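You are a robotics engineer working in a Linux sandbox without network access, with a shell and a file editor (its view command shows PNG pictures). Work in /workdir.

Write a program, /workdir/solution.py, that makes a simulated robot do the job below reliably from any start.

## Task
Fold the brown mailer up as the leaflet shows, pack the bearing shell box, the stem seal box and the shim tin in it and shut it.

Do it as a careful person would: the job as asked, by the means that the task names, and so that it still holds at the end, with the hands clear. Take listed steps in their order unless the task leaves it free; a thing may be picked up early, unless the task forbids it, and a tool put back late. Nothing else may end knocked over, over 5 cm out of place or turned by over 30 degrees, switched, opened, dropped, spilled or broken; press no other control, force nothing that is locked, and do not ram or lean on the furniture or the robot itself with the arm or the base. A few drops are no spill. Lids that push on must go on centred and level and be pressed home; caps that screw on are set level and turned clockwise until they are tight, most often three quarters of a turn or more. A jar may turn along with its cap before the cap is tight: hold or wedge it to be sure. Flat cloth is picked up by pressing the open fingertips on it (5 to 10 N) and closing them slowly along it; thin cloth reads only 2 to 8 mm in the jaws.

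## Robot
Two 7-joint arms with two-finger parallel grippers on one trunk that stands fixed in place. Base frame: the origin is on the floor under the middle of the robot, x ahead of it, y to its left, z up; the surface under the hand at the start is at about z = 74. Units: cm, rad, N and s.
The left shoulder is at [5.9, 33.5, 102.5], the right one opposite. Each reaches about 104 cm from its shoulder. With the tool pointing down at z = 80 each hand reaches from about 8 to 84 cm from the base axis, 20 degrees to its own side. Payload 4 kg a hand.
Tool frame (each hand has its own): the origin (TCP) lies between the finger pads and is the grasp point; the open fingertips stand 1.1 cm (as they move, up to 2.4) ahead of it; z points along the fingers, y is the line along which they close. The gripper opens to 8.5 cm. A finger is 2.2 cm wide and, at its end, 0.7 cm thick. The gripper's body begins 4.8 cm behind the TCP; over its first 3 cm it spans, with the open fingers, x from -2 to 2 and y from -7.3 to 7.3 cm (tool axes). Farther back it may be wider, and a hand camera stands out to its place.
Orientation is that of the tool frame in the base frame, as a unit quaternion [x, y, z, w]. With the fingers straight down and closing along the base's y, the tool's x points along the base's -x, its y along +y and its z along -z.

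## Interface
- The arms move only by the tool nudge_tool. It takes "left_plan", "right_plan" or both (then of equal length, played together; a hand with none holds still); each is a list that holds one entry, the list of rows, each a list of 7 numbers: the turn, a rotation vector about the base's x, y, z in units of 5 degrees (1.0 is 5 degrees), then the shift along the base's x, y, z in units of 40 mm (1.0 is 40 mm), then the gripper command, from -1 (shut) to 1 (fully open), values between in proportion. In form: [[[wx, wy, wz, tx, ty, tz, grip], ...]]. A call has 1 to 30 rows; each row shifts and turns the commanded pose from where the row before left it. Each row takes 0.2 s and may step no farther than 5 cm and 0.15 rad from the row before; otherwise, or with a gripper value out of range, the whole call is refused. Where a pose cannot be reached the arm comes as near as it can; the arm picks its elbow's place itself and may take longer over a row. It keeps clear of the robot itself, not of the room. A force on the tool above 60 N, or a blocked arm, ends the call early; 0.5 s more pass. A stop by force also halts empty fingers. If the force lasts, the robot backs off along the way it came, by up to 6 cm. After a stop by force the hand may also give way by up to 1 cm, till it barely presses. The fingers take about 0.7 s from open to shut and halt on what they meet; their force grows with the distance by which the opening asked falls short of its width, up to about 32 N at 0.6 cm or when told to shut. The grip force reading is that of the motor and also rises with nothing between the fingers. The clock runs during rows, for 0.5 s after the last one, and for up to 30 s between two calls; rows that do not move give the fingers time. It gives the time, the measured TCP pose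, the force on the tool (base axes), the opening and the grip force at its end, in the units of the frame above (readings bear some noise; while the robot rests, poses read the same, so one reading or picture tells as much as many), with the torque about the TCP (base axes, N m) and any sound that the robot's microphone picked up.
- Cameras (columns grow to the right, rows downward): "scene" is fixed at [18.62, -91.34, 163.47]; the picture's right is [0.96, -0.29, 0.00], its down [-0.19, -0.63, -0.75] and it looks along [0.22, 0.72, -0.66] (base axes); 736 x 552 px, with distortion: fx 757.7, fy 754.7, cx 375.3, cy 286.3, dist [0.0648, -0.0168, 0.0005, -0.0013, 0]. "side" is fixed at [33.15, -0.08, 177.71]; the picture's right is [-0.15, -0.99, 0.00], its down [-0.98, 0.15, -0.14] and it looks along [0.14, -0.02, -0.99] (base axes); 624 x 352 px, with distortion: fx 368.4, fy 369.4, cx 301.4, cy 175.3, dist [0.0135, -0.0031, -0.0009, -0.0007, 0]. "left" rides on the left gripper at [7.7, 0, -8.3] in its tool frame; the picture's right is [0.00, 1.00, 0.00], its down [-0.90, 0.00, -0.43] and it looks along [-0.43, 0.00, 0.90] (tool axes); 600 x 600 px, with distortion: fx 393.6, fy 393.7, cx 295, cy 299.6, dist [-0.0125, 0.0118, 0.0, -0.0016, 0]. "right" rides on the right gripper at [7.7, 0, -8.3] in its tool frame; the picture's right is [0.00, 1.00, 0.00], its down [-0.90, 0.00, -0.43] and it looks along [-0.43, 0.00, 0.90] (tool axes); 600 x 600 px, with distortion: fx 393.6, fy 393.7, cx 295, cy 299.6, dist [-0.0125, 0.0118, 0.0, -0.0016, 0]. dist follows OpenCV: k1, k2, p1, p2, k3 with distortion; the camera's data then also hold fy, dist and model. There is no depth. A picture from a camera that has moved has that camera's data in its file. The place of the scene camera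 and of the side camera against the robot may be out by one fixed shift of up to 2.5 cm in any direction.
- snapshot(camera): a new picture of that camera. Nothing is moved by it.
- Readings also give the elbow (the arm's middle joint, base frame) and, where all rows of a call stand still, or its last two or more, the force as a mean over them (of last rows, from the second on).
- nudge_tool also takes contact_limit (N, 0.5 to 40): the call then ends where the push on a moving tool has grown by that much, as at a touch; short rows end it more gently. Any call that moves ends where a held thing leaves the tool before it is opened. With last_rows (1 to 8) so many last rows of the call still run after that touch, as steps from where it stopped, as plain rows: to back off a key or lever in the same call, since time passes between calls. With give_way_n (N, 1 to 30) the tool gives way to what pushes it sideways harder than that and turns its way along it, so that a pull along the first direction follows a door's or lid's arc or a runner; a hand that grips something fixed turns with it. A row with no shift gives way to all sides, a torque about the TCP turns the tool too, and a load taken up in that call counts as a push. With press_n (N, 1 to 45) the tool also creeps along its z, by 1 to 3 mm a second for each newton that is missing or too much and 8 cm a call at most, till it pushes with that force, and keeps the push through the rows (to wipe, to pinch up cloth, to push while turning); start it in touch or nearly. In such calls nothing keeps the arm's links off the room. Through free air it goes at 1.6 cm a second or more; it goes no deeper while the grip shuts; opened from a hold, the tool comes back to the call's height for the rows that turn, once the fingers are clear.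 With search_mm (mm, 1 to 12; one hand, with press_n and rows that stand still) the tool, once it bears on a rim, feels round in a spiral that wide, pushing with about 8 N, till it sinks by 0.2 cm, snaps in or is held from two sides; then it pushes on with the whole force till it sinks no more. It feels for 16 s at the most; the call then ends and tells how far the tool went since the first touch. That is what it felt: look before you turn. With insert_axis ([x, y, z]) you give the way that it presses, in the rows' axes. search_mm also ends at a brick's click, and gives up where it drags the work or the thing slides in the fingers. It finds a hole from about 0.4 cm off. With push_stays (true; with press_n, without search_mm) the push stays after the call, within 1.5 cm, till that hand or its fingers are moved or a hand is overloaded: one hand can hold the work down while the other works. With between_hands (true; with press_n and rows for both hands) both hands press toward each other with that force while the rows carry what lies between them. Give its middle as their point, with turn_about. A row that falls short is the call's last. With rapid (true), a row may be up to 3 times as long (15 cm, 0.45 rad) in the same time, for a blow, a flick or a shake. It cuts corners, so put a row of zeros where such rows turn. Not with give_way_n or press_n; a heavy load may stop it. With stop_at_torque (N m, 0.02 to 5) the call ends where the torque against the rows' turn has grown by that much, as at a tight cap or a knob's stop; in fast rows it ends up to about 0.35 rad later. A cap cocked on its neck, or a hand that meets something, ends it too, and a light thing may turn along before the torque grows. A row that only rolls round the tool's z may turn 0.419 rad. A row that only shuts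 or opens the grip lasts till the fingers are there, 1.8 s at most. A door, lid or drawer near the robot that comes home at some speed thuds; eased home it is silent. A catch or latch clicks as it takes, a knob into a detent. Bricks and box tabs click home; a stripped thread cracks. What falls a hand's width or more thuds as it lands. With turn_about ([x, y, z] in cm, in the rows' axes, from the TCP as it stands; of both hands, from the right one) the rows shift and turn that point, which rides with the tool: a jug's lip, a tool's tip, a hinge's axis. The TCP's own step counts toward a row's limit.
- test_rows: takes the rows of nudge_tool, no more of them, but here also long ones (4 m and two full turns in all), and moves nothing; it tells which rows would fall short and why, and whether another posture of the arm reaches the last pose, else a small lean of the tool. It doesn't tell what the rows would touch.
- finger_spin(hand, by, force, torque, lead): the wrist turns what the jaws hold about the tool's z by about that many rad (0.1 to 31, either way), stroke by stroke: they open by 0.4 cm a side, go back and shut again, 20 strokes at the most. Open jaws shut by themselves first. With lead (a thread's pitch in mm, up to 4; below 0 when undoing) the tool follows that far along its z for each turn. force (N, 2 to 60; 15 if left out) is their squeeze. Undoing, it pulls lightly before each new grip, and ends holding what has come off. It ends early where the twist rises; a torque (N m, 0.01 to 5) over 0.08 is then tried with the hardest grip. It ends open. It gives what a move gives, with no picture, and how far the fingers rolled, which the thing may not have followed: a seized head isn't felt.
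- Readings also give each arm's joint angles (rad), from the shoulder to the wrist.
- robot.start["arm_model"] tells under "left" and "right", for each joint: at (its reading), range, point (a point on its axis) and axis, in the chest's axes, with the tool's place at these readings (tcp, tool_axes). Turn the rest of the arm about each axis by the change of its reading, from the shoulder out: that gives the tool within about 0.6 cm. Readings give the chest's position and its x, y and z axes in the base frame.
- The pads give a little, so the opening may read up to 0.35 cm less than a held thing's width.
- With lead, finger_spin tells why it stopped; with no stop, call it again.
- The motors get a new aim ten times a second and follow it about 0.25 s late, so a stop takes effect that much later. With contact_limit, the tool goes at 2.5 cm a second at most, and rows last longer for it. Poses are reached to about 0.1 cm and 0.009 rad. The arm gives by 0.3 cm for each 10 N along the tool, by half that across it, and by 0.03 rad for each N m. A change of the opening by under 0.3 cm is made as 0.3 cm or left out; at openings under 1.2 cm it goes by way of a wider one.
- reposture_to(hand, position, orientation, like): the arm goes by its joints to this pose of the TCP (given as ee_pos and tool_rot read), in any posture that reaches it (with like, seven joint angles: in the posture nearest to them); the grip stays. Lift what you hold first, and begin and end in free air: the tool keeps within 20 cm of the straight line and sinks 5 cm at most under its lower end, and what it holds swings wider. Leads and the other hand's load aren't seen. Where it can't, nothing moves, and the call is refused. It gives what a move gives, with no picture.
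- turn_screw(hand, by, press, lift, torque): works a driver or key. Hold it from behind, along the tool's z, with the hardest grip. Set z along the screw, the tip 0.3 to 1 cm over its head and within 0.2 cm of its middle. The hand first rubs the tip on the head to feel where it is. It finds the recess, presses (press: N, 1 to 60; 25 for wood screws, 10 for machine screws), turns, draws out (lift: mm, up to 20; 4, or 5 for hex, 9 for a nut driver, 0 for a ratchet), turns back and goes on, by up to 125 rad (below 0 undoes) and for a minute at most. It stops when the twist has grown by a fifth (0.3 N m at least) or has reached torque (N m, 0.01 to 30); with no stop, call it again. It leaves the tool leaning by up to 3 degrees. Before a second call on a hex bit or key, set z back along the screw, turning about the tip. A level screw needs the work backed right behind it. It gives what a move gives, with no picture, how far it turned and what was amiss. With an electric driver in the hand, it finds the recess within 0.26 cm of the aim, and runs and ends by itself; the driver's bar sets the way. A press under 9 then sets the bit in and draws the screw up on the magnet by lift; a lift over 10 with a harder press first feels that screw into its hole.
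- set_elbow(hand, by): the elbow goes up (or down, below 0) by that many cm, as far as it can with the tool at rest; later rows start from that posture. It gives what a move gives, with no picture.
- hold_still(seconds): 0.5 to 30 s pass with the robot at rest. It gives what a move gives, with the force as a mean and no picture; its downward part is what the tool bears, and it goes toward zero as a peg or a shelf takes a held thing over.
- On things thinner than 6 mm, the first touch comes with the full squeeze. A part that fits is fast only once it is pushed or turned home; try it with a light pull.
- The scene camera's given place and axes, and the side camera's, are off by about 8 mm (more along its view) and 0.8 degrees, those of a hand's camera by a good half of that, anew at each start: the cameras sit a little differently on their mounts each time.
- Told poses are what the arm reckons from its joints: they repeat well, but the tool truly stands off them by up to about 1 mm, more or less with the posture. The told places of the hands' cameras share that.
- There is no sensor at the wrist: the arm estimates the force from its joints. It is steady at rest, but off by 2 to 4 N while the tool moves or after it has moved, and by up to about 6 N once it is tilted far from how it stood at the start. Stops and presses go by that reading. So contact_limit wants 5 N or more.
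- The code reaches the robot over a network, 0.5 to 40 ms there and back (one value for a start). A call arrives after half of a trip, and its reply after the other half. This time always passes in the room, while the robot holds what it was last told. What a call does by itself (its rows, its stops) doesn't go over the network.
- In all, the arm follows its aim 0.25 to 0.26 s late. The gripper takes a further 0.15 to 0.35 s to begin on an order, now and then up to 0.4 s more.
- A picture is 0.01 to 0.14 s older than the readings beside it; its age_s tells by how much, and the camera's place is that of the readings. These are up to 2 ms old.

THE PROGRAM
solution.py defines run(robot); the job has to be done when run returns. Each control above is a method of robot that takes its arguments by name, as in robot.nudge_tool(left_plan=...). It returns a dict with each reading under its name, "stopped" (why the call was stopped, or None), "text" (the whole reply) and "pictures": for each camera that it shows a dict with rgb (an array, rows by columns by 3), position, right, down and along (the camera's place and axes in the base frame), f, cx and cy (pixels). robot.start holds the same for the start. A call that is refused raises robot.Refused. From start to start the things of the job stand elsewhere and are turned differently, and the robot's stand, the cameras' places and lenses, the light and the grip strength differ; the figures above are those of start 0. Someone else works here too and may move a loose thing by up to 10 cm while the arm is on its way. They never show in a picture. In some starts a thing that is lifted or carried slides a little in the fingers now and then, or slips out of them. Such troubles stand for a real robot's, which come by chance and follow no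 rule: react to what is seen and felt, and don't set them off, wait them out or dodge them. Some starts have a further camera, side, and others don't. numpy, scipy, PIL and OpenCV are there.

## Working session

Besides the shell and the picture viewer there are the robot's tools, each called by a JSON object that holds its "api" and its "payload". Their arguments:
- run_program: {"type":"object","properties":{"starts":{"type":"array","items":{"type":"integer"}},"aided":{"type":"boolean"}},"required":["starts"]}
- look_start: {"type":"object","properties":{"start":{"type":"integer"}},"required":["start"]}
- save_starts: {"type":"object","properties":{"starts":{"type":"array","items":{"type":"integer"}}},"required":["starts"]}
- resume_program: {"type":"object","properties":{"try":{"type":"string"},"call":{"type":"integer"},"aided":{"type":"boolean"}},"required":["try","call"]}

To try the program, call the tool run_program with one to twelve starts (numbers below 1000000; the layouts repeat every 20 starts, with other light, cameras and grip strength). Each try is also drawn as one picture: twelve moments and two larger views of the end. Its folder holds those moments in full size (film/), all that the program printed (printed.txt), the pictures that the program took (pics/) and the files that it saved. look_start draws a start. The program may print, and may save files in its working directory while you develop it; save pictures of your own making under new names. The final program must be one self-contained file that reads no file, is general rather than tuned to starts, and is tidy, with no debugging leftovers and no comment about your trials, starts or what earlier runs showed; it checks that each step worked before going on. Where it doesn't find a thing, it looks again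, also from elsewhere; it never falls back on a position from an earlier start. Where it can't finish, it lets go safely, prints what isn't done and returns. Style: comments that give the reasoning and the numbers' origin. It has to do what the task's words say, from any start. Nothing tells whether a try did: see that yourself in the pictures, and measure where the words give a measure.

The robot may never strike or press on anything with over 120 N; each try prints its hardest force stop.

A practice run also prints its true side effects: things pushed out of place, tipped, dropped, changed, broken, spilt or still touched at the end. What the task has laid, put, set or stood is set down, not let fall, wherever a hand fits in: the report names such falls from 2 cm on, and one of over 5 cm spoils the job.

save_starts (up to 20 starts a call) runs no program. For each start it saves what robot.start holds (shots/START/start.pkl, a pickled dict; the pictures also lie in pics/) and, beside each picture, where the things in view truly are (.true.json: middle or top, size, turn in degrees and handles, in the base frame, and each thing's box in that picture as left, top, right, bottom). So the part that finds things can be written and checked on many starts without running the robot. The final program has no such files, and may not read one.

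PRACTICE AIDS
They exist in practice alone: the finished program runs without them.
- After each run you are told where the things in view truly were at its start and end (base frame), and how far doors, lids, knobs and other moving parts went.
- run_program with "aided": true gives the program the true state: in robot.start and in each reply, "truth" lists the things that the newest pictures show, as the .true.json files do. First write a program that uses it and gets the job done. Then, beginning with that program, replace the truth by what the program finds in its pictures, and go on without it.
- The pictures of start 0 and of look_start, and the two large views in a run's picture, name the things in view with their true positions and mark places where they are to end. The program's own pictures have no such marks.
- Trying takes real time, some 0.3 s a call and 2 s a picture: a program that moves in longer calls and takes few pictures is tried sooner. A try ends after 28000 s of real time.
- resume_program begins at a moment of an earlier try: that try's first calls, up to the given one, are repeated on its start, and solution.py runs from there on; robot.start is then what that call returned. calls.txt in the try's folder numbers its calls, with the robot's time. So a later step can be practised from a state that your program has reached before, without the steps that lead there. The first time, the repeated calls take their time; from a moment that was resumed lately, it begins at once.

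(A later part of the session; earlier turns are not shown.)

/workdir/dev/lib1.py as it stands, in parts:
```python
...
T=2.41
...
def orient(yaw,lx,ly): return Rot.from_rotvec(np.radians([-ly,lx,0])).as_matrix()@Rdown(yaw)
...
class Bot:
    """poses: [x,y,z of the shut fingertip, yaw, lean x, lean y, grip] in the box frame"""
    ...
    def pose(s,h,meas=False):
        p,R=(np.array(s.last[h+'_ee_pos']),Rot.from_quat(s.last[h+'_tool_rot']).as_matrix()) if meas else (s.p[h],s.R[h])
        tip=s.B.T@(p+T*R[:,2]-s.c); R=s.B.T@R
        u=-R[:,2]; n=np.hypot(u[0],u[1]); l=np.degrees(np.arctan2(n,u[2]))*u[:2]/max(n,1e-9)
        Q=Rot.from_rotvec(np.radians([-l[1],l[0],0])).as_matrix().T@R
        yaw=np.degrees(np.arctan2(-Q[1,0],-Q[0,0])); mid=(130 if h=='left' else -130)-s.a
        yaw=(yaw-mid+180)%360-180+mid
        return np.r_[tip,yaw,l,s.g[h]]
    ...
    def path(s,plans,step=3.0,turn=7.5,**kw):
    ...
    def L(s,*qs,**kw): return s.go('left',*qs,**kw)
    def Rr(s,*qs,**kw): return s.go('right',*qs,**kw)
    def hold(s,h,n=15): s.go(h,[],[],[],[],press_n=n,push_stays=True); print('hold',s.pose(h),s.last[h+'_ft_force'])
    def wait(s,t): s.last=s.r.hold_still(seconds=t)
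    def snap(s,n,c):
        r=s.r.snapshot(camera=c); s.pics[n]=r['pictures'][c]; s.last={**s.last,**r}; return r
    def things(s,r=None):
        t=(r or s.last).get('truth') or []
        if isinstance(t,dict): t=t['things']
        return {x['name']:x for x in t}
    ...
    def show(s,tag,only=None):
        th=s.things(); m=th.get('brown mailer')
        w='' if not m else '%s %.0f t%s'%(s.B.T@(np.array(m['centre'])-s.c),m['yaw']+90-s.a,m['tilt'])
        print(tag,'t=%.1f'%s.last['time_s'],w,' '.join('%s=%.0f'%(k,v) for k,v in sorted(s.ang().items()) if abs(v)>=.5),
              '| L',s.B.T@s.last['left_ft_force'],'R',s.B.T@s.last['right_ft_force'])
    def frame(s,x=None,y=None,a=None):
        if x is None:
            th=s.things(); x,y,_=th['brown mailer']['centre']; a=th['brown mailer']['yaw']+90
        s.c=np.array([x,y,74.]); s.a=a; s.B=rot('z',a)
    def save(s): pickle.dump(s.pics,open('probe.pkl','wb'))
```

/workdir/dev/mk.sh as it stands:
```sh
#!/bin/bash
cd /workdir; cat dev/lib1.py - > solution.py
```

{"api": "resume_program", "payload": {"try": "012_start1", "call": 27, "aided": true}}

```text
start 1: the program ran to its end; ended at 127 s after 16 calls; force stops 0; side effects: none; picture: runs/013_start1/film.png
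truly, at the start (base frame, cm): brown mailer middle [55.2, -7.3, 74.1], turned -87.0 degrees; bearing shell box middle [67.4, -33.8, 74.8], turned -107.0 degrees; brown mailer inside top [55.6, -7.3, 74.3], turned -87.0 degrees; stem seal box middle [85.7, 18.1, 74.8], turned -107.0 degrees; shim tin middle [55.0, -38.8, 74.8], turned -100.0 degrees; brown mailer left wall top middle [54.3, 10.3, 74.1], turned to 0.0 degrees (shut 90.0, open 0.0); brown mailer left inner wall middle [54.1, 14.0, 74.1], turned to 0.0 degrees (shut 90.0, open 0.0); brown mailer left outer wall middle [54.5, 6.5, 74.1], turned to 0.0 degrees (shut 90.0, open 0.0); brown mailer right front ear middle [46.4, -20.5, 74.1], turned to -0.0 degrees (shut 90.0, open 0.0); brown mailer left front ear middle [45.1, 4.9, 74.1], turned to -0.0 degrees (shut 90.0, open 0.0); brown mailer left back ear middle [64.0, 5.9, 74.1], turned to 0.0 degrees (shut 90.0, open 0.0); brown mailer right inner wall middle [56.3, -28.6, 74.1], turned to 0.0 degrees (shut 90.0, open 0.0); brown mailer right wall top middle [56.1, -24.9, 74.1], turned to 0.0 degrees (shut 90.0, open 0.0); brown mailer right outer wall middle [55.9, -21.1, 74.1], turned to 0.0 degrees (shut 90.0, open 0.0); brown mailer front wall middle [45.6, -7.8, 74.1], turned to 0.0 degrees (shut 90.0, open 0.0); brown mailer back wall middle [64.8, -6.8, 74.1], turned to -0.0 degrees (shut 90.0, open 0.0)
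truly, at the end (base frame, cm): brown mailer middle [62.5, -6.6, 74.2], turned -95.0 degrees; bearing shell box middle [67.7, -34.0, 74.8], turned -110.0 degrees; brown mailer inside top [62.9, -6.6, 74.3], turned -95.0 degrees; stem seal box middle [85.7, 18.1, 74.8], turned -107.0 degrees; shim tin middle [55.0, -38.8, 74.8], turned -100.0 degrees; brown mailer left front ear middle [56.4, 6.7, 77.3], turned to 0.0 degrees (shut 90.0, open 0.0); brown mailer front wall middle [55.4, -6.0, 77.4], turned to 71.9 degrees (shut 90.0, open 0.0); brown mailer right front ear middle [54.4, -18.7, 77.3], turned to -0.0 degrees (shut 90.0, open 0.0); brown mailer left outer wall middle [63.7, 7.1, 74.2], turned to -0.0 degrees (shut 90.0, open 0.0); brown mailer left wall top middle [64.0, 10.9, 74.2], turned to 0.0 degrees (shut 90.0, open 0.0); brown mailer left inner wall middle [64.3, 14.6, 74.2], turned to 0.0 degrees (shut 90.0, open 0.0); brown mailer left back ear middle [73.0, 5.3, 74.2], turned to 0.1 degrees (shut 90.0, open 0.0); brown mailer right outer wall middle [61.4, -20.4, 74.2], turned to 0.0 degrees (shut 90.0, open 0.0); brown mailer back wall middle [72.1, -7.4, 74.2], turned to -0.0 degrees (shut 90.0, open 0.0); brown mailer right wall top middle [61.1, -24.1, 74.2], turned to -0.0 degrees (shut 90.0, open 0.0); brown mailer right inner wall middle [60.8, -27.9, 74.2], turned to -0.0 degrees (shut 90.0, open 0.0)
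truly, parts that move: brown mailer left wall top turns from 90 (shut) to 0 (open) degrees: 0 at the start, 0 to 0 on the way, 0 at the end; brown mailer left inner wall turns from 90 (shut) to 0 (open) degrees: 0 at the start, 0 to 0 on the way, 0 at the end; brown mailer left outer wall turns from 90 (shut) to 0 (open) degrees: 0 at the start, 0 to 0 on the way, -0 at the end; brown mailer right front ear turns from 90 (shut) to 0 (open) degrees: -0 at the start, -0 to -0 on the way, -0 at the end; brown mailer left front ear turns from 90 (shut) to 0 (open) degrees: -0 at the start, -0 to -0 on the way, 0 at the end; brown mailer left back ear turns from 90 (shut) to 0 (open) degrees: 0 at the start, 0 to 0.1 on the way, 0.1 at the end; brown mailer right inner wall turns from 90 (shut) to 0 (open) degrees: 0 at the start, 0 to 0 on the way, -0 at the end; brown mailer right wall top turns from 90 (shut) to 0 (open) degrees: 0 at the start, 0 to 0 on the way, -0 at the end
120 t=88.5 [0.  0.  0.1] 0 t0 F=118 | L [-4.21  2.99 24.1 ] R [-3.47  0.53  0.  ]
off after 15 s at 120 t=106.2 [ 0.1  -0.01  0.1 ] 0 t0 F=68 | L [-3.83  2.76 24.1 ] R [-0.69  0.25 -0.5 ]
again t=110.0 [ 0.1  -0.01  0.1 ] 0 t0 F=68 | L [-3.53  2.74 24.  ] R [ 0.92  0.34 -0.9 ]
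again t=113.8 [ 0.1  -0.01  0.1 ] 0 t0 F=68 | L [-3.93  2.77 24.  ] R [-0.59  0.24 -0.1 ]
130 t=116.1 [ 0.1  -0.01  0.1 ] 0 t0 F=128 | L [-3.93  2.77 23.6 ] R [-1.62  1.21  0.7 ]
holder off t=118.0 [ 0.3  -0.02  0.1 ] 0 t0 F=126 | L [ 0.55  0.77 -2.  ] R [-0.65 -0.66  1.  ]
140 t=119.4 [6.24 0.39 0.2 ] -8 t0 F=80 | L [ 0.56  0.86 -2.  ] R [-0.04 -0.6  -2.  ]
150 t=120.4 [6.74 0.45 0.1 ] -9 t0 F=81 | L [ 0.57  0.96 -1.9 ] R [-2.04  0.94  1.1 ]
160 t=121.4 [6.84 0.45 0.1 ] -9 t0 F=84 | L [ 0.26  0.88 -1.7 ] R [-2.24  1.05  0.1 ]
170 t=122.4 [6.94 0.44 0.1 ] -9 t0 F=94 | L [ 0.45  0.67 -1.9 ] R [-0.59  0.24 -0.1 ]
176 t=123.3 [6.94 0.44 0.1 ] -9 t0 F=96 | L [ 0.05  0.8  -2.  ] R [-0.81 -0.15  0.2 ]
off t=127.2 [6.94 0.44 0.2 ] -9 t0 F=72 | L [-0.25  0.82 -1.7 ] R [-0.4   0.03 -1.6 ]
```

```bash
cd /workdir; dev/mk.sh <<'E'
def run(robot):
    b=Bot(robot); b.frame(55.6,-7.5,3.8)
    def tip(th,ln=32,r=5.0):
        t=np.radians(th); n=np.array([-np.sin(t),0,-np.cos(t)]); R=orient(0,-ln,0)
        p=np.array([-6.15-r*np.cos(t),-2,.15+r*np.sin(t)])+n*(.15+1.1*abs(n@R[:,0])+.75*abs(n@R[:,1]))
        return [*p,0,-ln,0]
    b.snap('s1','side')
    b.L([5,3,2],[8,3,2,180,10,0],[8,3,-.4]); b.hold('left',25)
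    for top in (130,140,150,160,170):
        b.Rr(*[tip(a) for a in range(70,top+1,10)],step=1,contact_limit=25); b.show('%d'%top)
        b.Rr(*[tip(a) for a in range(top-10,69,-10)],tip(60),step=1); b.show('   off')
    b.wait(20); b.show('later')
    b.snap('s2','side');b.snap('s3','scene')
    b.save()
E
```

```text
(no output)
```

{"api": "resume_program", "payload": {"try": "012_start1", "call": 27, "aided": true}}

```text
start 1: the program ran to its end; ended at 149 s after 16 calls; force stops 0; side effects: mailer back is still touched; picture: runs/014_start1/film.png
truly, at the start (base frame, cm): brown mailer middle [55.2, -7.3, 74.1], turned -87.0 degrees; bearing shell box middle [67.4, -33.8, 74.8], turned -107.0 degrees; brown mailer inside top [55.6, -7.3, 74.3], turned -87.0 degrees; stem seal box middle [85.7, 18.1, 74.8], turned -107.0 degrees; shim tin middle [55.0, -38.8, 74.8], turned -100.0 degrees; brown mailer left wall top middle [54.3, 10.3, 74.1], turned to 0.0 degrees (shut 90.0, open 0.0); brown mailer left inner wall middle [54.1, 14.0, 74.1], turned to 0.0 degrees (shut 90.0, open 0.0); brown mailer left outer wall middle [54.5, 6.5, 74.1], turned to 0.0 degrees (shut 90.0, open 0.0); brown mailer right front ear middle [46.4, -20.5, 74.1], turned to -0.0 degrees (shut 90.0, open 0.0); brown mailer left front ear middle [45.1, 4.9, 74.1], turned to -0.0 degrees (shut 90.0, open 0.0); brown mailer left back ear middle [64.0, 5.9, 74.1], turned to 0.0 degrees (shut 90.0, open 0.0); brown mailer right inner wall middle [56.3, -28.6, 74.1], turned to 0.0 degrees (shut 90.0, open 0.0); brown mailer right wall top middle [56.1, -24.9, 74.1], turned to 0.0 degrees (shut 90.0, open 0.0); brown mailer right outer wall middle [55.9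, -21.1, 74.1], turned to 0.0 degrees (shut 90.0, open 0.0); brown mailer front wall middle [45.6, -7.8, 74.1], turned to 0.0 degrees (shut 90.0, open 0.0); brown mailer back wall middle [64.8, -6.8, 74.1], turned to -0.0 degrees (shut 90.0, open 0.0)
truly, at the end (base frame, cm): brown mailer middle [56.4, -7.8, 74.2], turned -85.0 degrees; bearing shell box middle [67.4, -33.8, 74.8], turned -107.0 degrees; brown mailer inside top [56.8, -7.7, 74.3], turned -85.0 degrees; stem seal box middle [85.7, 18.1, 74.8], turned -107.0 degrees; shim tin middle [55.0, -38.8, 74.8], turned -100.0 degrees; brown mailer back wall middle [66.0, -7.0, 74.1], turned to 0.1 degrees (shut 90.0, open 0.0); brown mailer front wall middle [49.7, -8.3, 77.5], turned to 81.1 degrees (shut 90.0, open 0.0); brown mailer left back ear middle [64.8, 5.7, 74.2], turned to 0.1 degrees (shut 90.0, open 0.0); brown mailer lid middle [75.4, -6.2, 74.2], turned to 0.1 degrees (shut 90.0, open 0.0); brown mailer right front ear middle [50.7, -21.0, 77.4], turned to -1.0 degrees (shut 90.0, open 0.0); brown mailer left outer wall middle [55.3, 6.0, 74.2], turned to 0.0 degrees (shut 90.0, open 0.0); brown mailer left lid wing middle [74.5, 5.5, 74.2], turned to 0.2 degrees (shut 90.0, open 0.0); brown mailer left front ear middle [48.7, 4.4, 77.4], turned to -1.0 degrees (shut 90.0, open 0.0); brown mailer right back ear middle [66.9, -19.7, 74.2], turned to 0.1 degrees (shut 90.0, open 0.0); brown mailer left wall top middle [55.0, 9.8, 74.2], turned to 0.1 degrees (shut 90.0, open 0.0); brown mailer right outer wall middle [57.5, -21.5, 74.2], turned to 0.0 degrees (shut 90.0, open 0.0)
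truly, parts that move: brown mailer left wall top turns from 90 (shut) to 0 (open) degrees: 0 at the start, 0 to 0.1 on the way, 0.1 at the end; brown mailer left inner wall turns from 90 (shut) to 0 (open) degrees: 0 at the start, 0 to 0 on the way, 0 at the end; brown mailer left outer wall turns from 90 (shut) to 0 (open) degrees: 0 at the start, 0 to 0.6 on the way, 0 at the end; brown mailer right front ear turns from 90 (shut) to 0 (open) degrees: -0 at the start, -8.5 to -0 on the way, -1 at the end; brown mailer left front ear turns from 90 (shut) to 0 (open) degrees: -0 at the start, -8.5 to -0 on the way, -1 at the end; brown mailer left back ear turns from 90 (shut) to 0 (open) degrees: 0 at the start, 0 to 0.1 on the way, 0.1 at the end; brown mailer right inner wall turns from 90 (shut) to 0 (open) degrees: 0 at the start, 0 to 0 on the way, 0 at the end; brown mailer right wall top turns from 90 (shut) to 0 (open) degrees: 0 at the start, 0 to 0 on the way, 0 at the end
hold [  7.78   3.22  -0.93 179.77   9.41   0.01   1.  ] [-9.5, 7.4, 26.9]
130 t=93.2 [ 0.29 -0.12  0.6 ] 0 t4 B=4 F=128 lo=1 | L [-7.76  6.93 25.7 ] R [-3.75  0.85 -0.3 ]
   off t=96.7 [ 0.29 -0.12  0.2 ] 0 t0 B=0 F=66 lo=1 | L [-7.66  6.82 26.  ] R [-0.25 -0.69 -0.7 ]
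140 t=100.5 [ 0.39 -0.23  0.4 ] 0 t3 B=3 F=137 lfe=-2 lo=0 rfe=-2 | L [-5.54  5.58 24.8 ] R [-6.45 -0.57  2.1 ]
   off t=103.6 [ 0.39 -0.23  0.2 ] 0 t0 F=72 lfe=-1 lo=0 rfe=-1 | L [-5.73  5.79 25.5 ] R [0.25 2.19 0.3 ]
150 t=107.8 [ 0.49 -0.23  0.1 ] 0 t0 F=141 lfe=-6 rfe=-6 | L [-2.73  4.09 25.5 ] R [-11.58  -2.34   8.1 ]
   off t=111.2 [ 0.49 -0.23  0.2 ] 0 t0 F=76 lfe=-1 rfe=-1 | L [-3.13  4.22 25.9 ] R [ 0.59 -0.24  0.  ]
160 t=115.6 [ 0.78 -0.35  0.1 ] 1 t0 F=142 lfe=-8 rfe=-8 | L [ 0.76  3.86 23.7 ] R [-13.17  -2.13  15.1 ]
   off t=119.1 [ 0.78 -0.35  0.2 ] 1 t0 F=79 lfe=-1 rfe=-1 | L [-0.43  4.04 24.4 ] R [ 1.56 -0.6  -1.1 ]
  note: stopped in row 16 (right hand): the force on the tool changed by as much as was asked; the commanded pose now lies on the row's line, as far along as the tool got
170 t=123.9 [ 0.78 -0.35  0.1 ] 1 t0 F=140 lfe=-8 rfe=-8 | L [ 0.48  4.28 25.7 ] R [-4.19  1.78  3.4 ]
   off t=127.9 [ 0.78 -0.35  0.2 ] 1 t0 F=81 lfe=-1 rfe=-1 | L [ 0.58  4.17 25.6 ] R [ 0.18 -0.31 -1.1 ]
later t=148.4 [ 0.78 -0.35  0.2 ] 1 t0 F=81 lfe=-1 rfe=-1 | L [ 0.48  4.28 25.3 ] R [ 0.39 -0.13 -1.1 ]
```

```bash
cd /workdir; python3 - <<'E'
import re
s=open('dev/lib1.py').read()
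s=s.replace("    def save(s)","""    def where(s,n):
        t=s.things().get('brown mailer '+n if n else 'brown mailer')
        return None if t is None else s.B.T@(np.array(t['centre'])-s.c)
    def save(s)""")
open('dev/lib1.py','w').write(s)
E
dev/mk.sh <<'E'
def run(robot):
    b=Bot(robot); b.frame(56.4,-7.8,5.0)
    b.path({'left':[[8,3,12],[-6.8,4,14,270,0,0,0]],'right':[[-12,-8,12],[0,-28,22,0,0,0,1]]})
    b.snap('s1','side')
    b.L([-6.8,4,3.3,270,-7,0,-.2]); b.L([None]*6+[-1],[],[],[]); b.show('pinched'); print(b.last['left_finger_gap'],b.last['left_finger_force'])
    b.L([-6.15,4,3.3,270,0,0]); b.show('upright')
    for z in (2,5,9,14):
        b.L([-6.15,4,3.3+z]); b.wait(1); b.show('z%d'%z); print('    ',b.where(''),b.where('back wall'),b.where('right lid wing'),b.where('right inner wall'))
    b.snap('s2','scene')
    for ln in (-10,-20):
        b.L([-6.15,4,12,270,ln,0]); b.wait(1); b.show('lean%d'%ln); print('    ',b.where(''),b.where('back wall'),b.where('right lid wing'),b.where('right inner wall'))
    b.snap('s3','scene')
    b.L([-6.15,4,6,270,0,0],[-6.15,4,3.3]); b.show('down')
    b.L([None]*6+[0],[],[],[],[-6.8,4,12]); b.show('free')
    # drag
    b.L([1,0,12,180,0,0,1],[1,0,-.6]); b.hold('left',10)
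    b.L([-3,0],press_n=10,step=.5); b.show('dragged -4'); print(b.pose('left',1))
    b.L([None,None,None,172],press_n=10,turn=1); b.show('turned -8'); print(b.pose('left',1))
    b.save()
E
```

```text
(no output)
```

{"api": "resume_program", "payload": {"try": "014_start1", "call": 43, "aided": true}}

```text
start 1: the program crashed; ended at 151 s after 1 calls; force stops 0; side effects: none; picture: runs/015_start1/film.png
truly, at the start (base frame, cm): brown mailer middle [55.2, -7.3, 74.1], turned -87.0 degrees; bearing shell box middle [67.4, -33.8, 74.8], turned -107.0 degrees; brown mailer inside top [55.6, -7.3, 74.3], turned -87.0 degrees; stem seal box middle [85.7, 18.1, 74.8], turned -107.0 degrees; shim tin middle [55.0, -38.8, 74.8], turned -100.0 degrees; brown mailer left wall top middle [54.3, 10.3, 74.1], turned to 0.0 degrees (shut 90.0, open 0.0); brown mailer left inner wall middle [54.1, 14.0, 74.1], turned to 0.0 degrees (shut 90.0, open 0.0); brown mailer left outer wall middle [54.5, 6.5, 74.1], turned to 0.0 degrees (shut 90.0, open 0.0); brown mailer right front ear middle [46.4, -20.5, 74.1], turned to -0.0 degrees (shut 90.0, open 0.0); brown mailer left front ear middle [45.1, 4.9, 74.1], turned to -0.0 degrees (shut 90.0, open 0.0); brown mailer left back ear middle [64.0, 5.9, 74.1], turned to 0.0 degrees (shut 90.0, open 0.0); brown mailer right inner wall middle [56.3, -28.6, 74.1], turned to 0.0 degrees (shut 90.0, open 0.0); brown mailer right wall top middle [56.1, -24.9, 74.1], turned to 0.0 degrees (shut 90.0, open 0.0); brown mailer right outer wall middle [55.9, -21.1, 74.1], turned to 0.0 degrees (shut 90.0, open 0.0); brown mailer front wall middle [45.6, -7.8, 74.1], turned to 0.0 degrees (shut 90.0, open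 0.0); brown mailer back wall middle [64.8, -6.8, 74.1], turned to -0.0 degrees (shut 90.0, open 0.0)
truly, at the end (base frame, cm): brown mailer middle [56.1, -7.8, 74.1], turned -85.0 degrees; bearing shell box middle [67.4, -33.8, 74.8], turned -107.0 degrees; brown mailer inside top [56.5, -7.7, 74.3], turned -85.0 degrees; stem seal box middle [85.7, 18.1, 74.8], turned -107.0 degrees; shim tin middle [55.0, -38.8, 74.8], turned -100.0 degrees; brown mailer back wall middle [65.7, -7.0, 74.2], turned to 0.0 degrees (shut 90.0, open 0.0); brown mailer right front ear middle [50.4, -21.0, 77.4], turned to -1.0 degrees (shut 90.0, open 0.0); brown mailer left back ear middle [64.5, 5.7, 74.2], turned to 0.2 degrees (shut 90.0, open 0.0); brown mailer front wall middle [49.4, -8.3, 77.5], turned to 81.0 degrees (shut 90.0, open 0.0); brown mailer lid middle [75.1, -6.3, 74.2], turned to -0.0 degrees (shut 90.0, open 0.0); brown mailer left outer wall middle [55.0, 6.0, 74.2], turned to 0.0 degrees (shut 90.0, open 0.0); brown mailer left lid wing middle [74.2, 5.5, 74.2], turned to 0.2 degrees (shut 90.0, open 0.0); brown mailer left front ear middle [48.4, 4.4, 77.4], turned to -1.0 degrees (shut 90.0, open 0.0); brown mailer left wall top middle [54.7, 9.8, 74.2], turned to 0.1 degrees (shut 90.0, open 0.0); brown mailer right back ear middle [66.5, -19.7, 74.2], turned to 0.1 degrees (shut 90.0, open 0.0); brown mailer right outer wall middle [57.2, -21.5, 74.1], turned to -0.0 degrees (shut 90.0, open 0.0)
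truly, parts that move: brown mailer left wall top turns from 90 (shut) to 0 (open) degrees: 0 at the start, 0 to 0.1 on the way, 0.1 at the end; brown mailer left inner wall turns from 90 (shut) to 0 (open) degrees: 0 at the start, 0 to 0 on the way, 0 at the end; brown mailer left outer wall turns from 90 (shut) to 0 (open) degrees: 0 at the start, 0 to 0.6 on the way, 0 at the end; brown mailer right front ear turns from 90 (shut) to 0 (open) degrees: -0 at the start, -8.5 to -0 on the way, -1 at the end; brown mailer left front ear turns from 90 (shut) to 0 (open) degrees: -0 at the start, -8.5 to -0 on the way, -1 at the end; brown mailer left back ear turns from 90 (shut) to 0 (open) degrees: 0 at the start, 0 to 0.2 on the way, 0.2 at the end; brown mailer right inner wall turns from 90 (shut) to 0 (open) degrees: 0 at the start, 0 to 0 on the way, 0 at the end; brown mailer right wall top turns from 90 (shut) to 0 (open) degrees: 0 at the start, 0 to 0 on the way, 0 at the end
  note: left hand out of reach, approached as far as the arm can: row 5 (row 5: joint 4 at its end (1 is at the shoulder); short by 2.6 cm and 0.0 rad)
Traceback (most recent call last):
  File "solution.py", line 90, in run
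    b.path({'left':[[8,3,12],[-6.8,4,14,270,0,0,0]],'right':[[-12,-8,12],[0,-28,22,0,0,0,1]]})
    ~~~~~~^^^^^^^^^^^^^^^^^^^^^^^^^^^^^^^^^^^^^^^^^^^^^^^^^^^^^^^^^^^^^^^^^^^^^^^^^^^^^^^^^^^^
  File "solution.py", line 53, in path
    if bad and s.strict: s.save(); raise RuntimeError('reach')
                                   ^^^^^^^^^^^^^^^^^^^^^^^^^^^
RuntimeError: reach
```

```bash
cd /workdir; ls; ls dev runs; cat dev/lib1.py; cat dev/mk.sh; cat dev/common.py; cat dev/kin.py; cat dev/sheet.py
```

```text
dev
pics
runs
shots
solution.py
start0
dev:
a.png
b.png
common.py
grip.py
kin.py
lib0.py
lib1.py
mk.sh
ortho.py
scenes0.png
scenes1.png
sheet.py
summ.py
top.py

runs:
002_start0
003_start8
004_start8
005_start8
006_start8
007_start8
008_start8
009_start0
010_start0
011_start1
012_start1
013_start1
014_start1
015_start1
import numpy as np, json, pickle, time
from scipy.spatial.transform import Rotation as Rot
np.set_printoptions(precision=2,suppress=True,linewidth=200)
H=('left','right')
T=2.41
def rot(ax,a): return Rot.from_euler(ax,a,degrees=True).as_matrix()
def Rdown(yaw=0.0): return rot('z',yaw)@np.diag([-1.,1,-1])
def orient(yaw,lx,ly): return Rot.from_rotvec(np.radians([-ly,lx,0])).as_matrix()@Rdown(yaw)
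SHORT={'front wall':'F','back wall':'B','lid':'Lid','tuck flap':'T','left front ear':'lfe','right front ear':'rfe','left back ear':'lbe','right back ear':'rbe',
 'left outer wall':'lo','right outer wall':'ro','left wall top':'lt','right wall top':'rt','left inner wall':'li','right inner wall':'ri','left lid wing':'lw','right lid wing':'rw'}
class Bot:
    """poses: [x,y,z of the shut fingertip, yaw, lean x, lean y, grip] in the box frame"""
    strict=True
    def __init__(s,robot):
        s.r=robot; s.last=robot.start; s.sync(); s.pics={}
        s.g={h:(1.0 if s.last[h+'_finger_gap']>8.3 else -1.0 if s.last[h+'_finger_gap']<.6 else s.last[h+'_finger_gap']/4.25-1) for h in H}
        s.c=np.array([0,0,74.]);s.a=0;s.B=np.eye(3)
    def sync(s,hs=H):
        if not hasattr(s,'p'): s.p={};s.R={}
        for h in hs:
            s.p[h]=np.array(s.last[h+'_ee_pos'],float); s.R[h]=Rot.from_quat(s.last[h+'_tool_rot']).as_matrix()
    def pose(s,h,meas=False):
        p,R=(np.array(s.last[h+'_ee_pos']),Rot.from_quat(s.last[h+'_tool_rot']).as_matrix()) if meas else (s.p[h],s.R[h])
        tip=s.B.T@(p+T*R[:,2]-s.c); R=s.B.T@R
        u=-R[:,2]; n=np.hypot(u[0],u[1]); l=np.degrees(np.arctan2(n,u[2]))*u[:2]/max(n,1e-9)
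        Q=Rot.from_rotvec(np.radians([-l[1],l[0],0])).as_matrix().T@R
        yaw=np.degrees(np.arctan2(-Q[1,0],-Q[0,0])); mid=(130 if h=='left' else -130)-s.a
        yaw=(yaw-mid+180)%360-180+mid
        return np.r_[tip,yaw,l,s.g[h]]
    def tcp(s,q):
        R=s.B@orient(*q[3:6]); return s.c+s.B@q[:3]-T*R[:,2],R
    def path(s,plans,step=3.0,turn=7.5,**kw):
        rows={h:[] for h in plans}; cur={h:s.pose(h) for h in plans}
        for i in range(max(len(v) for v in plans.values())):
            n=1;to={}
            for h in plans:
                q=plans[h][i] if i<len(plans[h]) else []
                q=list(q)+[None]*(7-len(q))
                to[h]=np.array([c if v is None else v for v,c in zip(q,cur[h])],float)
                d=to[h]-cur[h]
                n=max(n,int(np.ceil(max(np.linalg.norm(d[:3])/step,np.linalg.norm(d[3:6])/turn)-1e-6)))
            for h in plans:
                for k in range(1,n+1):
                    p,R=s.tcp(cur[h]+(to[h]-cur[h])*k/n)
                    w=Rot.from_matrix(R@s.R[h].T).as_rotvec()
                    rows[h].append([*map(float,np.degrees(w)/5),*map(float,(p-s.p[h])/4),float(to[h][6])])
                    s.p[h]=p;s.R[h]=R
                cur[h]=to[h];s.g[h]=to[h][6]
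        N=len(next(iter(rows.values())))
        for i in range(0,N,30):
            s.last=s.r.nudge_tool(**{h+'_plan':[rows[h][i:i+30]] for h in rows},**kw)
            bad=s.notes()
            if bad and s.strict: s.save(); raise RuntimeError('reach')
            if s.last['stopped'] or bad: s.sync(list(plans)); break
        if 'press_n' in kw: s.sync(list(plans))
        return s.last
    def notes(s):
        bad=False
        for l in s.last['text'].split('\n'):
            if not l.startswith(('time_s','left_','right_','chest','truth','left joints allow','right joints allow')):
                print('  note:',l[:200]); bad|='out of reach' in l
        return bad
    def go(s,h,*qs,**kw): return s.path({h:list(qs)},**kw)
    def L(s,*qs,**kw): return s.go('left',*qs,**kw)
    def Rr(s,*qs,**kw): return s.go('right',*qs,**kw)
    def hold(s,h,n=15): s.go(h,[],[],[],[],press_n=n,push_stays=True); print('hold',s.pose(h),s.last[h+'_ft_force'])
    def wait(s,t): s.last=s.r.hold_still(seconds=t)
    def snap(s,n,c):
        r=s.r.snapshot(camera=c); s.pics[n]=r['pictures'][c]; s.last={**s.last,**r}; return r
    def things(s,r=None):
        t=(r or s.last).get('truth') or []
        if isinstance(t,dict): t=t['things']
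        return {x['name']:x for x in t}
    def ang(s): return {SHORT[k[13:]]:v['now'] for k,v in s.things().items() if 'now' in v}
    def show(s,tag,only=None):
        th=s.things(); m=th.get('brown mailer')
        w='' if not m else '%s %.0f t%s'%(s.B.T@(np.array(m['centre'])-s.c),m['yaw']+90-s.a,m['tilt'])
        print(tag,'t=%.1f'%s.last['time_s'],w,' '.join('%s=%.0f'%(k,v) for k,v in sorted(s.ang().items()) if abs(v)>=.5),
              '| L',s.B.T@s.last['left_ft_force'],'R',s.B.T@s.last['right_ft_force'])
    def frame(s,x=None,y=None,a=None):
        if x is None:
            th=s.things(); x,y,_=th['brown mailer']['centre']; a=th['brown mailer']['yaw']+90
        s.c=np.array([x,y,74.]); s.a=a; s.B=rot('z',a)
    def where(s,n):
        t=s.things().get('brown mailer '+n if n else 'brown mailer')
        return None if t is None else s.B.T@(np.array(t['centre'])-s.c)
    def save(s): pickle.dump(s.pics,open('probe.pkl','wb'))
#!/bin/bash
cd /workdir; cat dev/lib1.py - > solution.py
import pickle,numpy as np,cv2,json,glob
from PIL import Image
def proj(p,P):
    q=P-p['position']; x=q@p['right'];y=q@p['down'];z=np.maximum(q@p['along'],1e-3)
    x=x/z;y=y/z;k1,k2,p1,p2,k3=p['dist'];r2=np.minimum(x*x+y*y,3)
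    f=1+k1*r2+k2*r2*r2
    xd=x*f+2*p1*x*y+p2*(r2+2*x*x); yd=y*f+p1*(r2+2*y*y)+2*p2*x*y
    return p['f']*xd+p['cx'],p['fy']*yd+p['cy']
def truth(s):
    th={}
    for f in glob.glob(f'/workdir/shots/{s}/pics/*.true.json'):
        for t in json.load(open(f))['things']: th[t['name']]=t
    return th
def start(s): return pickle.load(open(f'/workdir/shots/{s}/start.pkl','rb'))
def frame(th):
    c=np.array(th['brown mailer']['centre'])
    l=np.array(th['brown mailer left inner wall']['centre'])-np.array(th['brown mailer right inner wall']['centre'])
    return c[0],c[1],np.degrees(np.arctan2(-l[0],l[1]))
def lastrun(): return sorted(glob.glob('/workdir/runs/*'))[-1]
import numpy as np,pickle
from scipy.spatial.transform import Rotation as Rot
_d=pickle.load(open('/workdir/shots/0/start.pkl','rb'))
CH=np.array([0,0,102.48])
def rv(a,t):
    K=np.array([[0,-a[2],a[1]],[a[2],0,-a[0]],[-a[1],a[0],0]]); return np.eye(3)+np.sin(t)*K+(1-np.cos(t))*K@K
class Arm:
    def __init__(s,h,d=_d):
        m=d['arm_model'][h]; s.at=np.array(m['at']); s.rng=np.array(m['range']); s.pt=np.array(m['point'])+CH
        s.ax=np.array(m['axis']); s.ax/=np.linalg.norm(s.ax,axis=1)[:,None]; s.tcp=np.array(m['tcp'])+CH; s.R0=np.array(m['tool_axes']).T; s.q=s.at.copy(); s.h=h
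    def fk(s,q):
        R=np.eye(3);t=np.zeros(3);P=[];A=[]
        for i in range(7):
            P.append(R@s.pt[i]+t);A.append(R@s.ax[i])
            Q=rv(s.ax[i],q[i]-s.at[i]); t=t+R@(s.pt[i]-Q@s.pt[i]); R=R@Q
        return R@s.tcp+t,R@s.R0,np.array(P),np.array(A)
    def ik(s,p,R,q=None,it=40):
        q=(s.q if q is None else q).copy()
        for k in range(it):
            x,Q,P,A=s.fk(q)
            e=np.r_[(p-x)/30,Rot.from_matrix(R@Q.T).as_rotvec()]
            if np.abs(e).max()<1e-3 and k>1: break
            J=np.vstack([np.cross(A,x-P).T/30,A.T])
            mar=np.minimum(q-s.rng[:,0],s.rng[:,1]-q); mid=s.rng.mean(1)
            g=np.where(mar<.35,np.sign(mid-q)*(.35-mar),0)*.3
            Jp=J.T@np.linalg.inv(J@J.T+1e-4*np.eye(6))
            dq=Jp@e+(np.eye(7)-Jp@J)@g
            dq*=min(1,.3/np.abs(dq).max())
            q=np.clip(q+dq,s.rng[:,0],s.rng[:,1])
        return q,np.abs(e).max()
def rot(ax,a): return Rot.from_euler(ax,a,degrees=True).as_matrix()
def orient(yaw,lx,ly): return Rot.from_rotvec(np.radians([-ly,lx,0])).as_matrix()@rot('z',yaw)@np.diag([-1.,1,-1])
def reach(h,tip,yaw,lx,ly):
    a=Arm(h); x0=a.tcp+[0,0,-2.41]; q=a.q
    for f in np.linspace(0,1,16)[1:]:
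        R=orient(yaw*f,lx*f,ly*f); q,e=a.ik(x0+(np.array(tip)-x0)*f-2.41*R[:,2],R,q,15)
    q,e=a.ik(np.array(tip)-2.41*R[:,2],R,q,60)
    return e<2e-3,q,a.fk(q)[2]
if __name__=='__main__':
    np.set_printoptions(precision=2,suppress=True,linewidth=200)
    for tip in ([25,-5,76],[35,-5,76],[45,-5,76],[60,-5,76],[45,-25,76]):
        print(tip,'rows lx -60..60, cols ly -75..30')
        for lx in range(-60,61,20):
            print('%4d'%lx,' '.join('#' if reach('right',tip,-90,lx,ly)[0] else '.' for ly in range(-75,31,15)))
import sys,glob,pickle,os
from PIL import Image,ImageDraw
run=sorted(glob.glob('/workdir/runs/*'))[-1]
d=pickle.load(open(run+'/probe.pkl','rb'))
names=sys.argv[1:] or list(d)
n=len(names);c=min(n,3) if n!=4 else 2;S=600
W=Image.new('RGB',(S*c,S*((n+c-1)//c)))
for i,k in enumerate(names):
    im=Image.fromarray(d[k]['rgb'])
    if im.size==(600,600): im=im.rotate(180)
    im.thumbnail((S,S)); ImageDraw.Draw(im).text((5,5),k,fill=(255,255,0))
    W.paste(im,((i%c)*S,(i//c)*S))
W.save('/workdir/dev/a.png')
```

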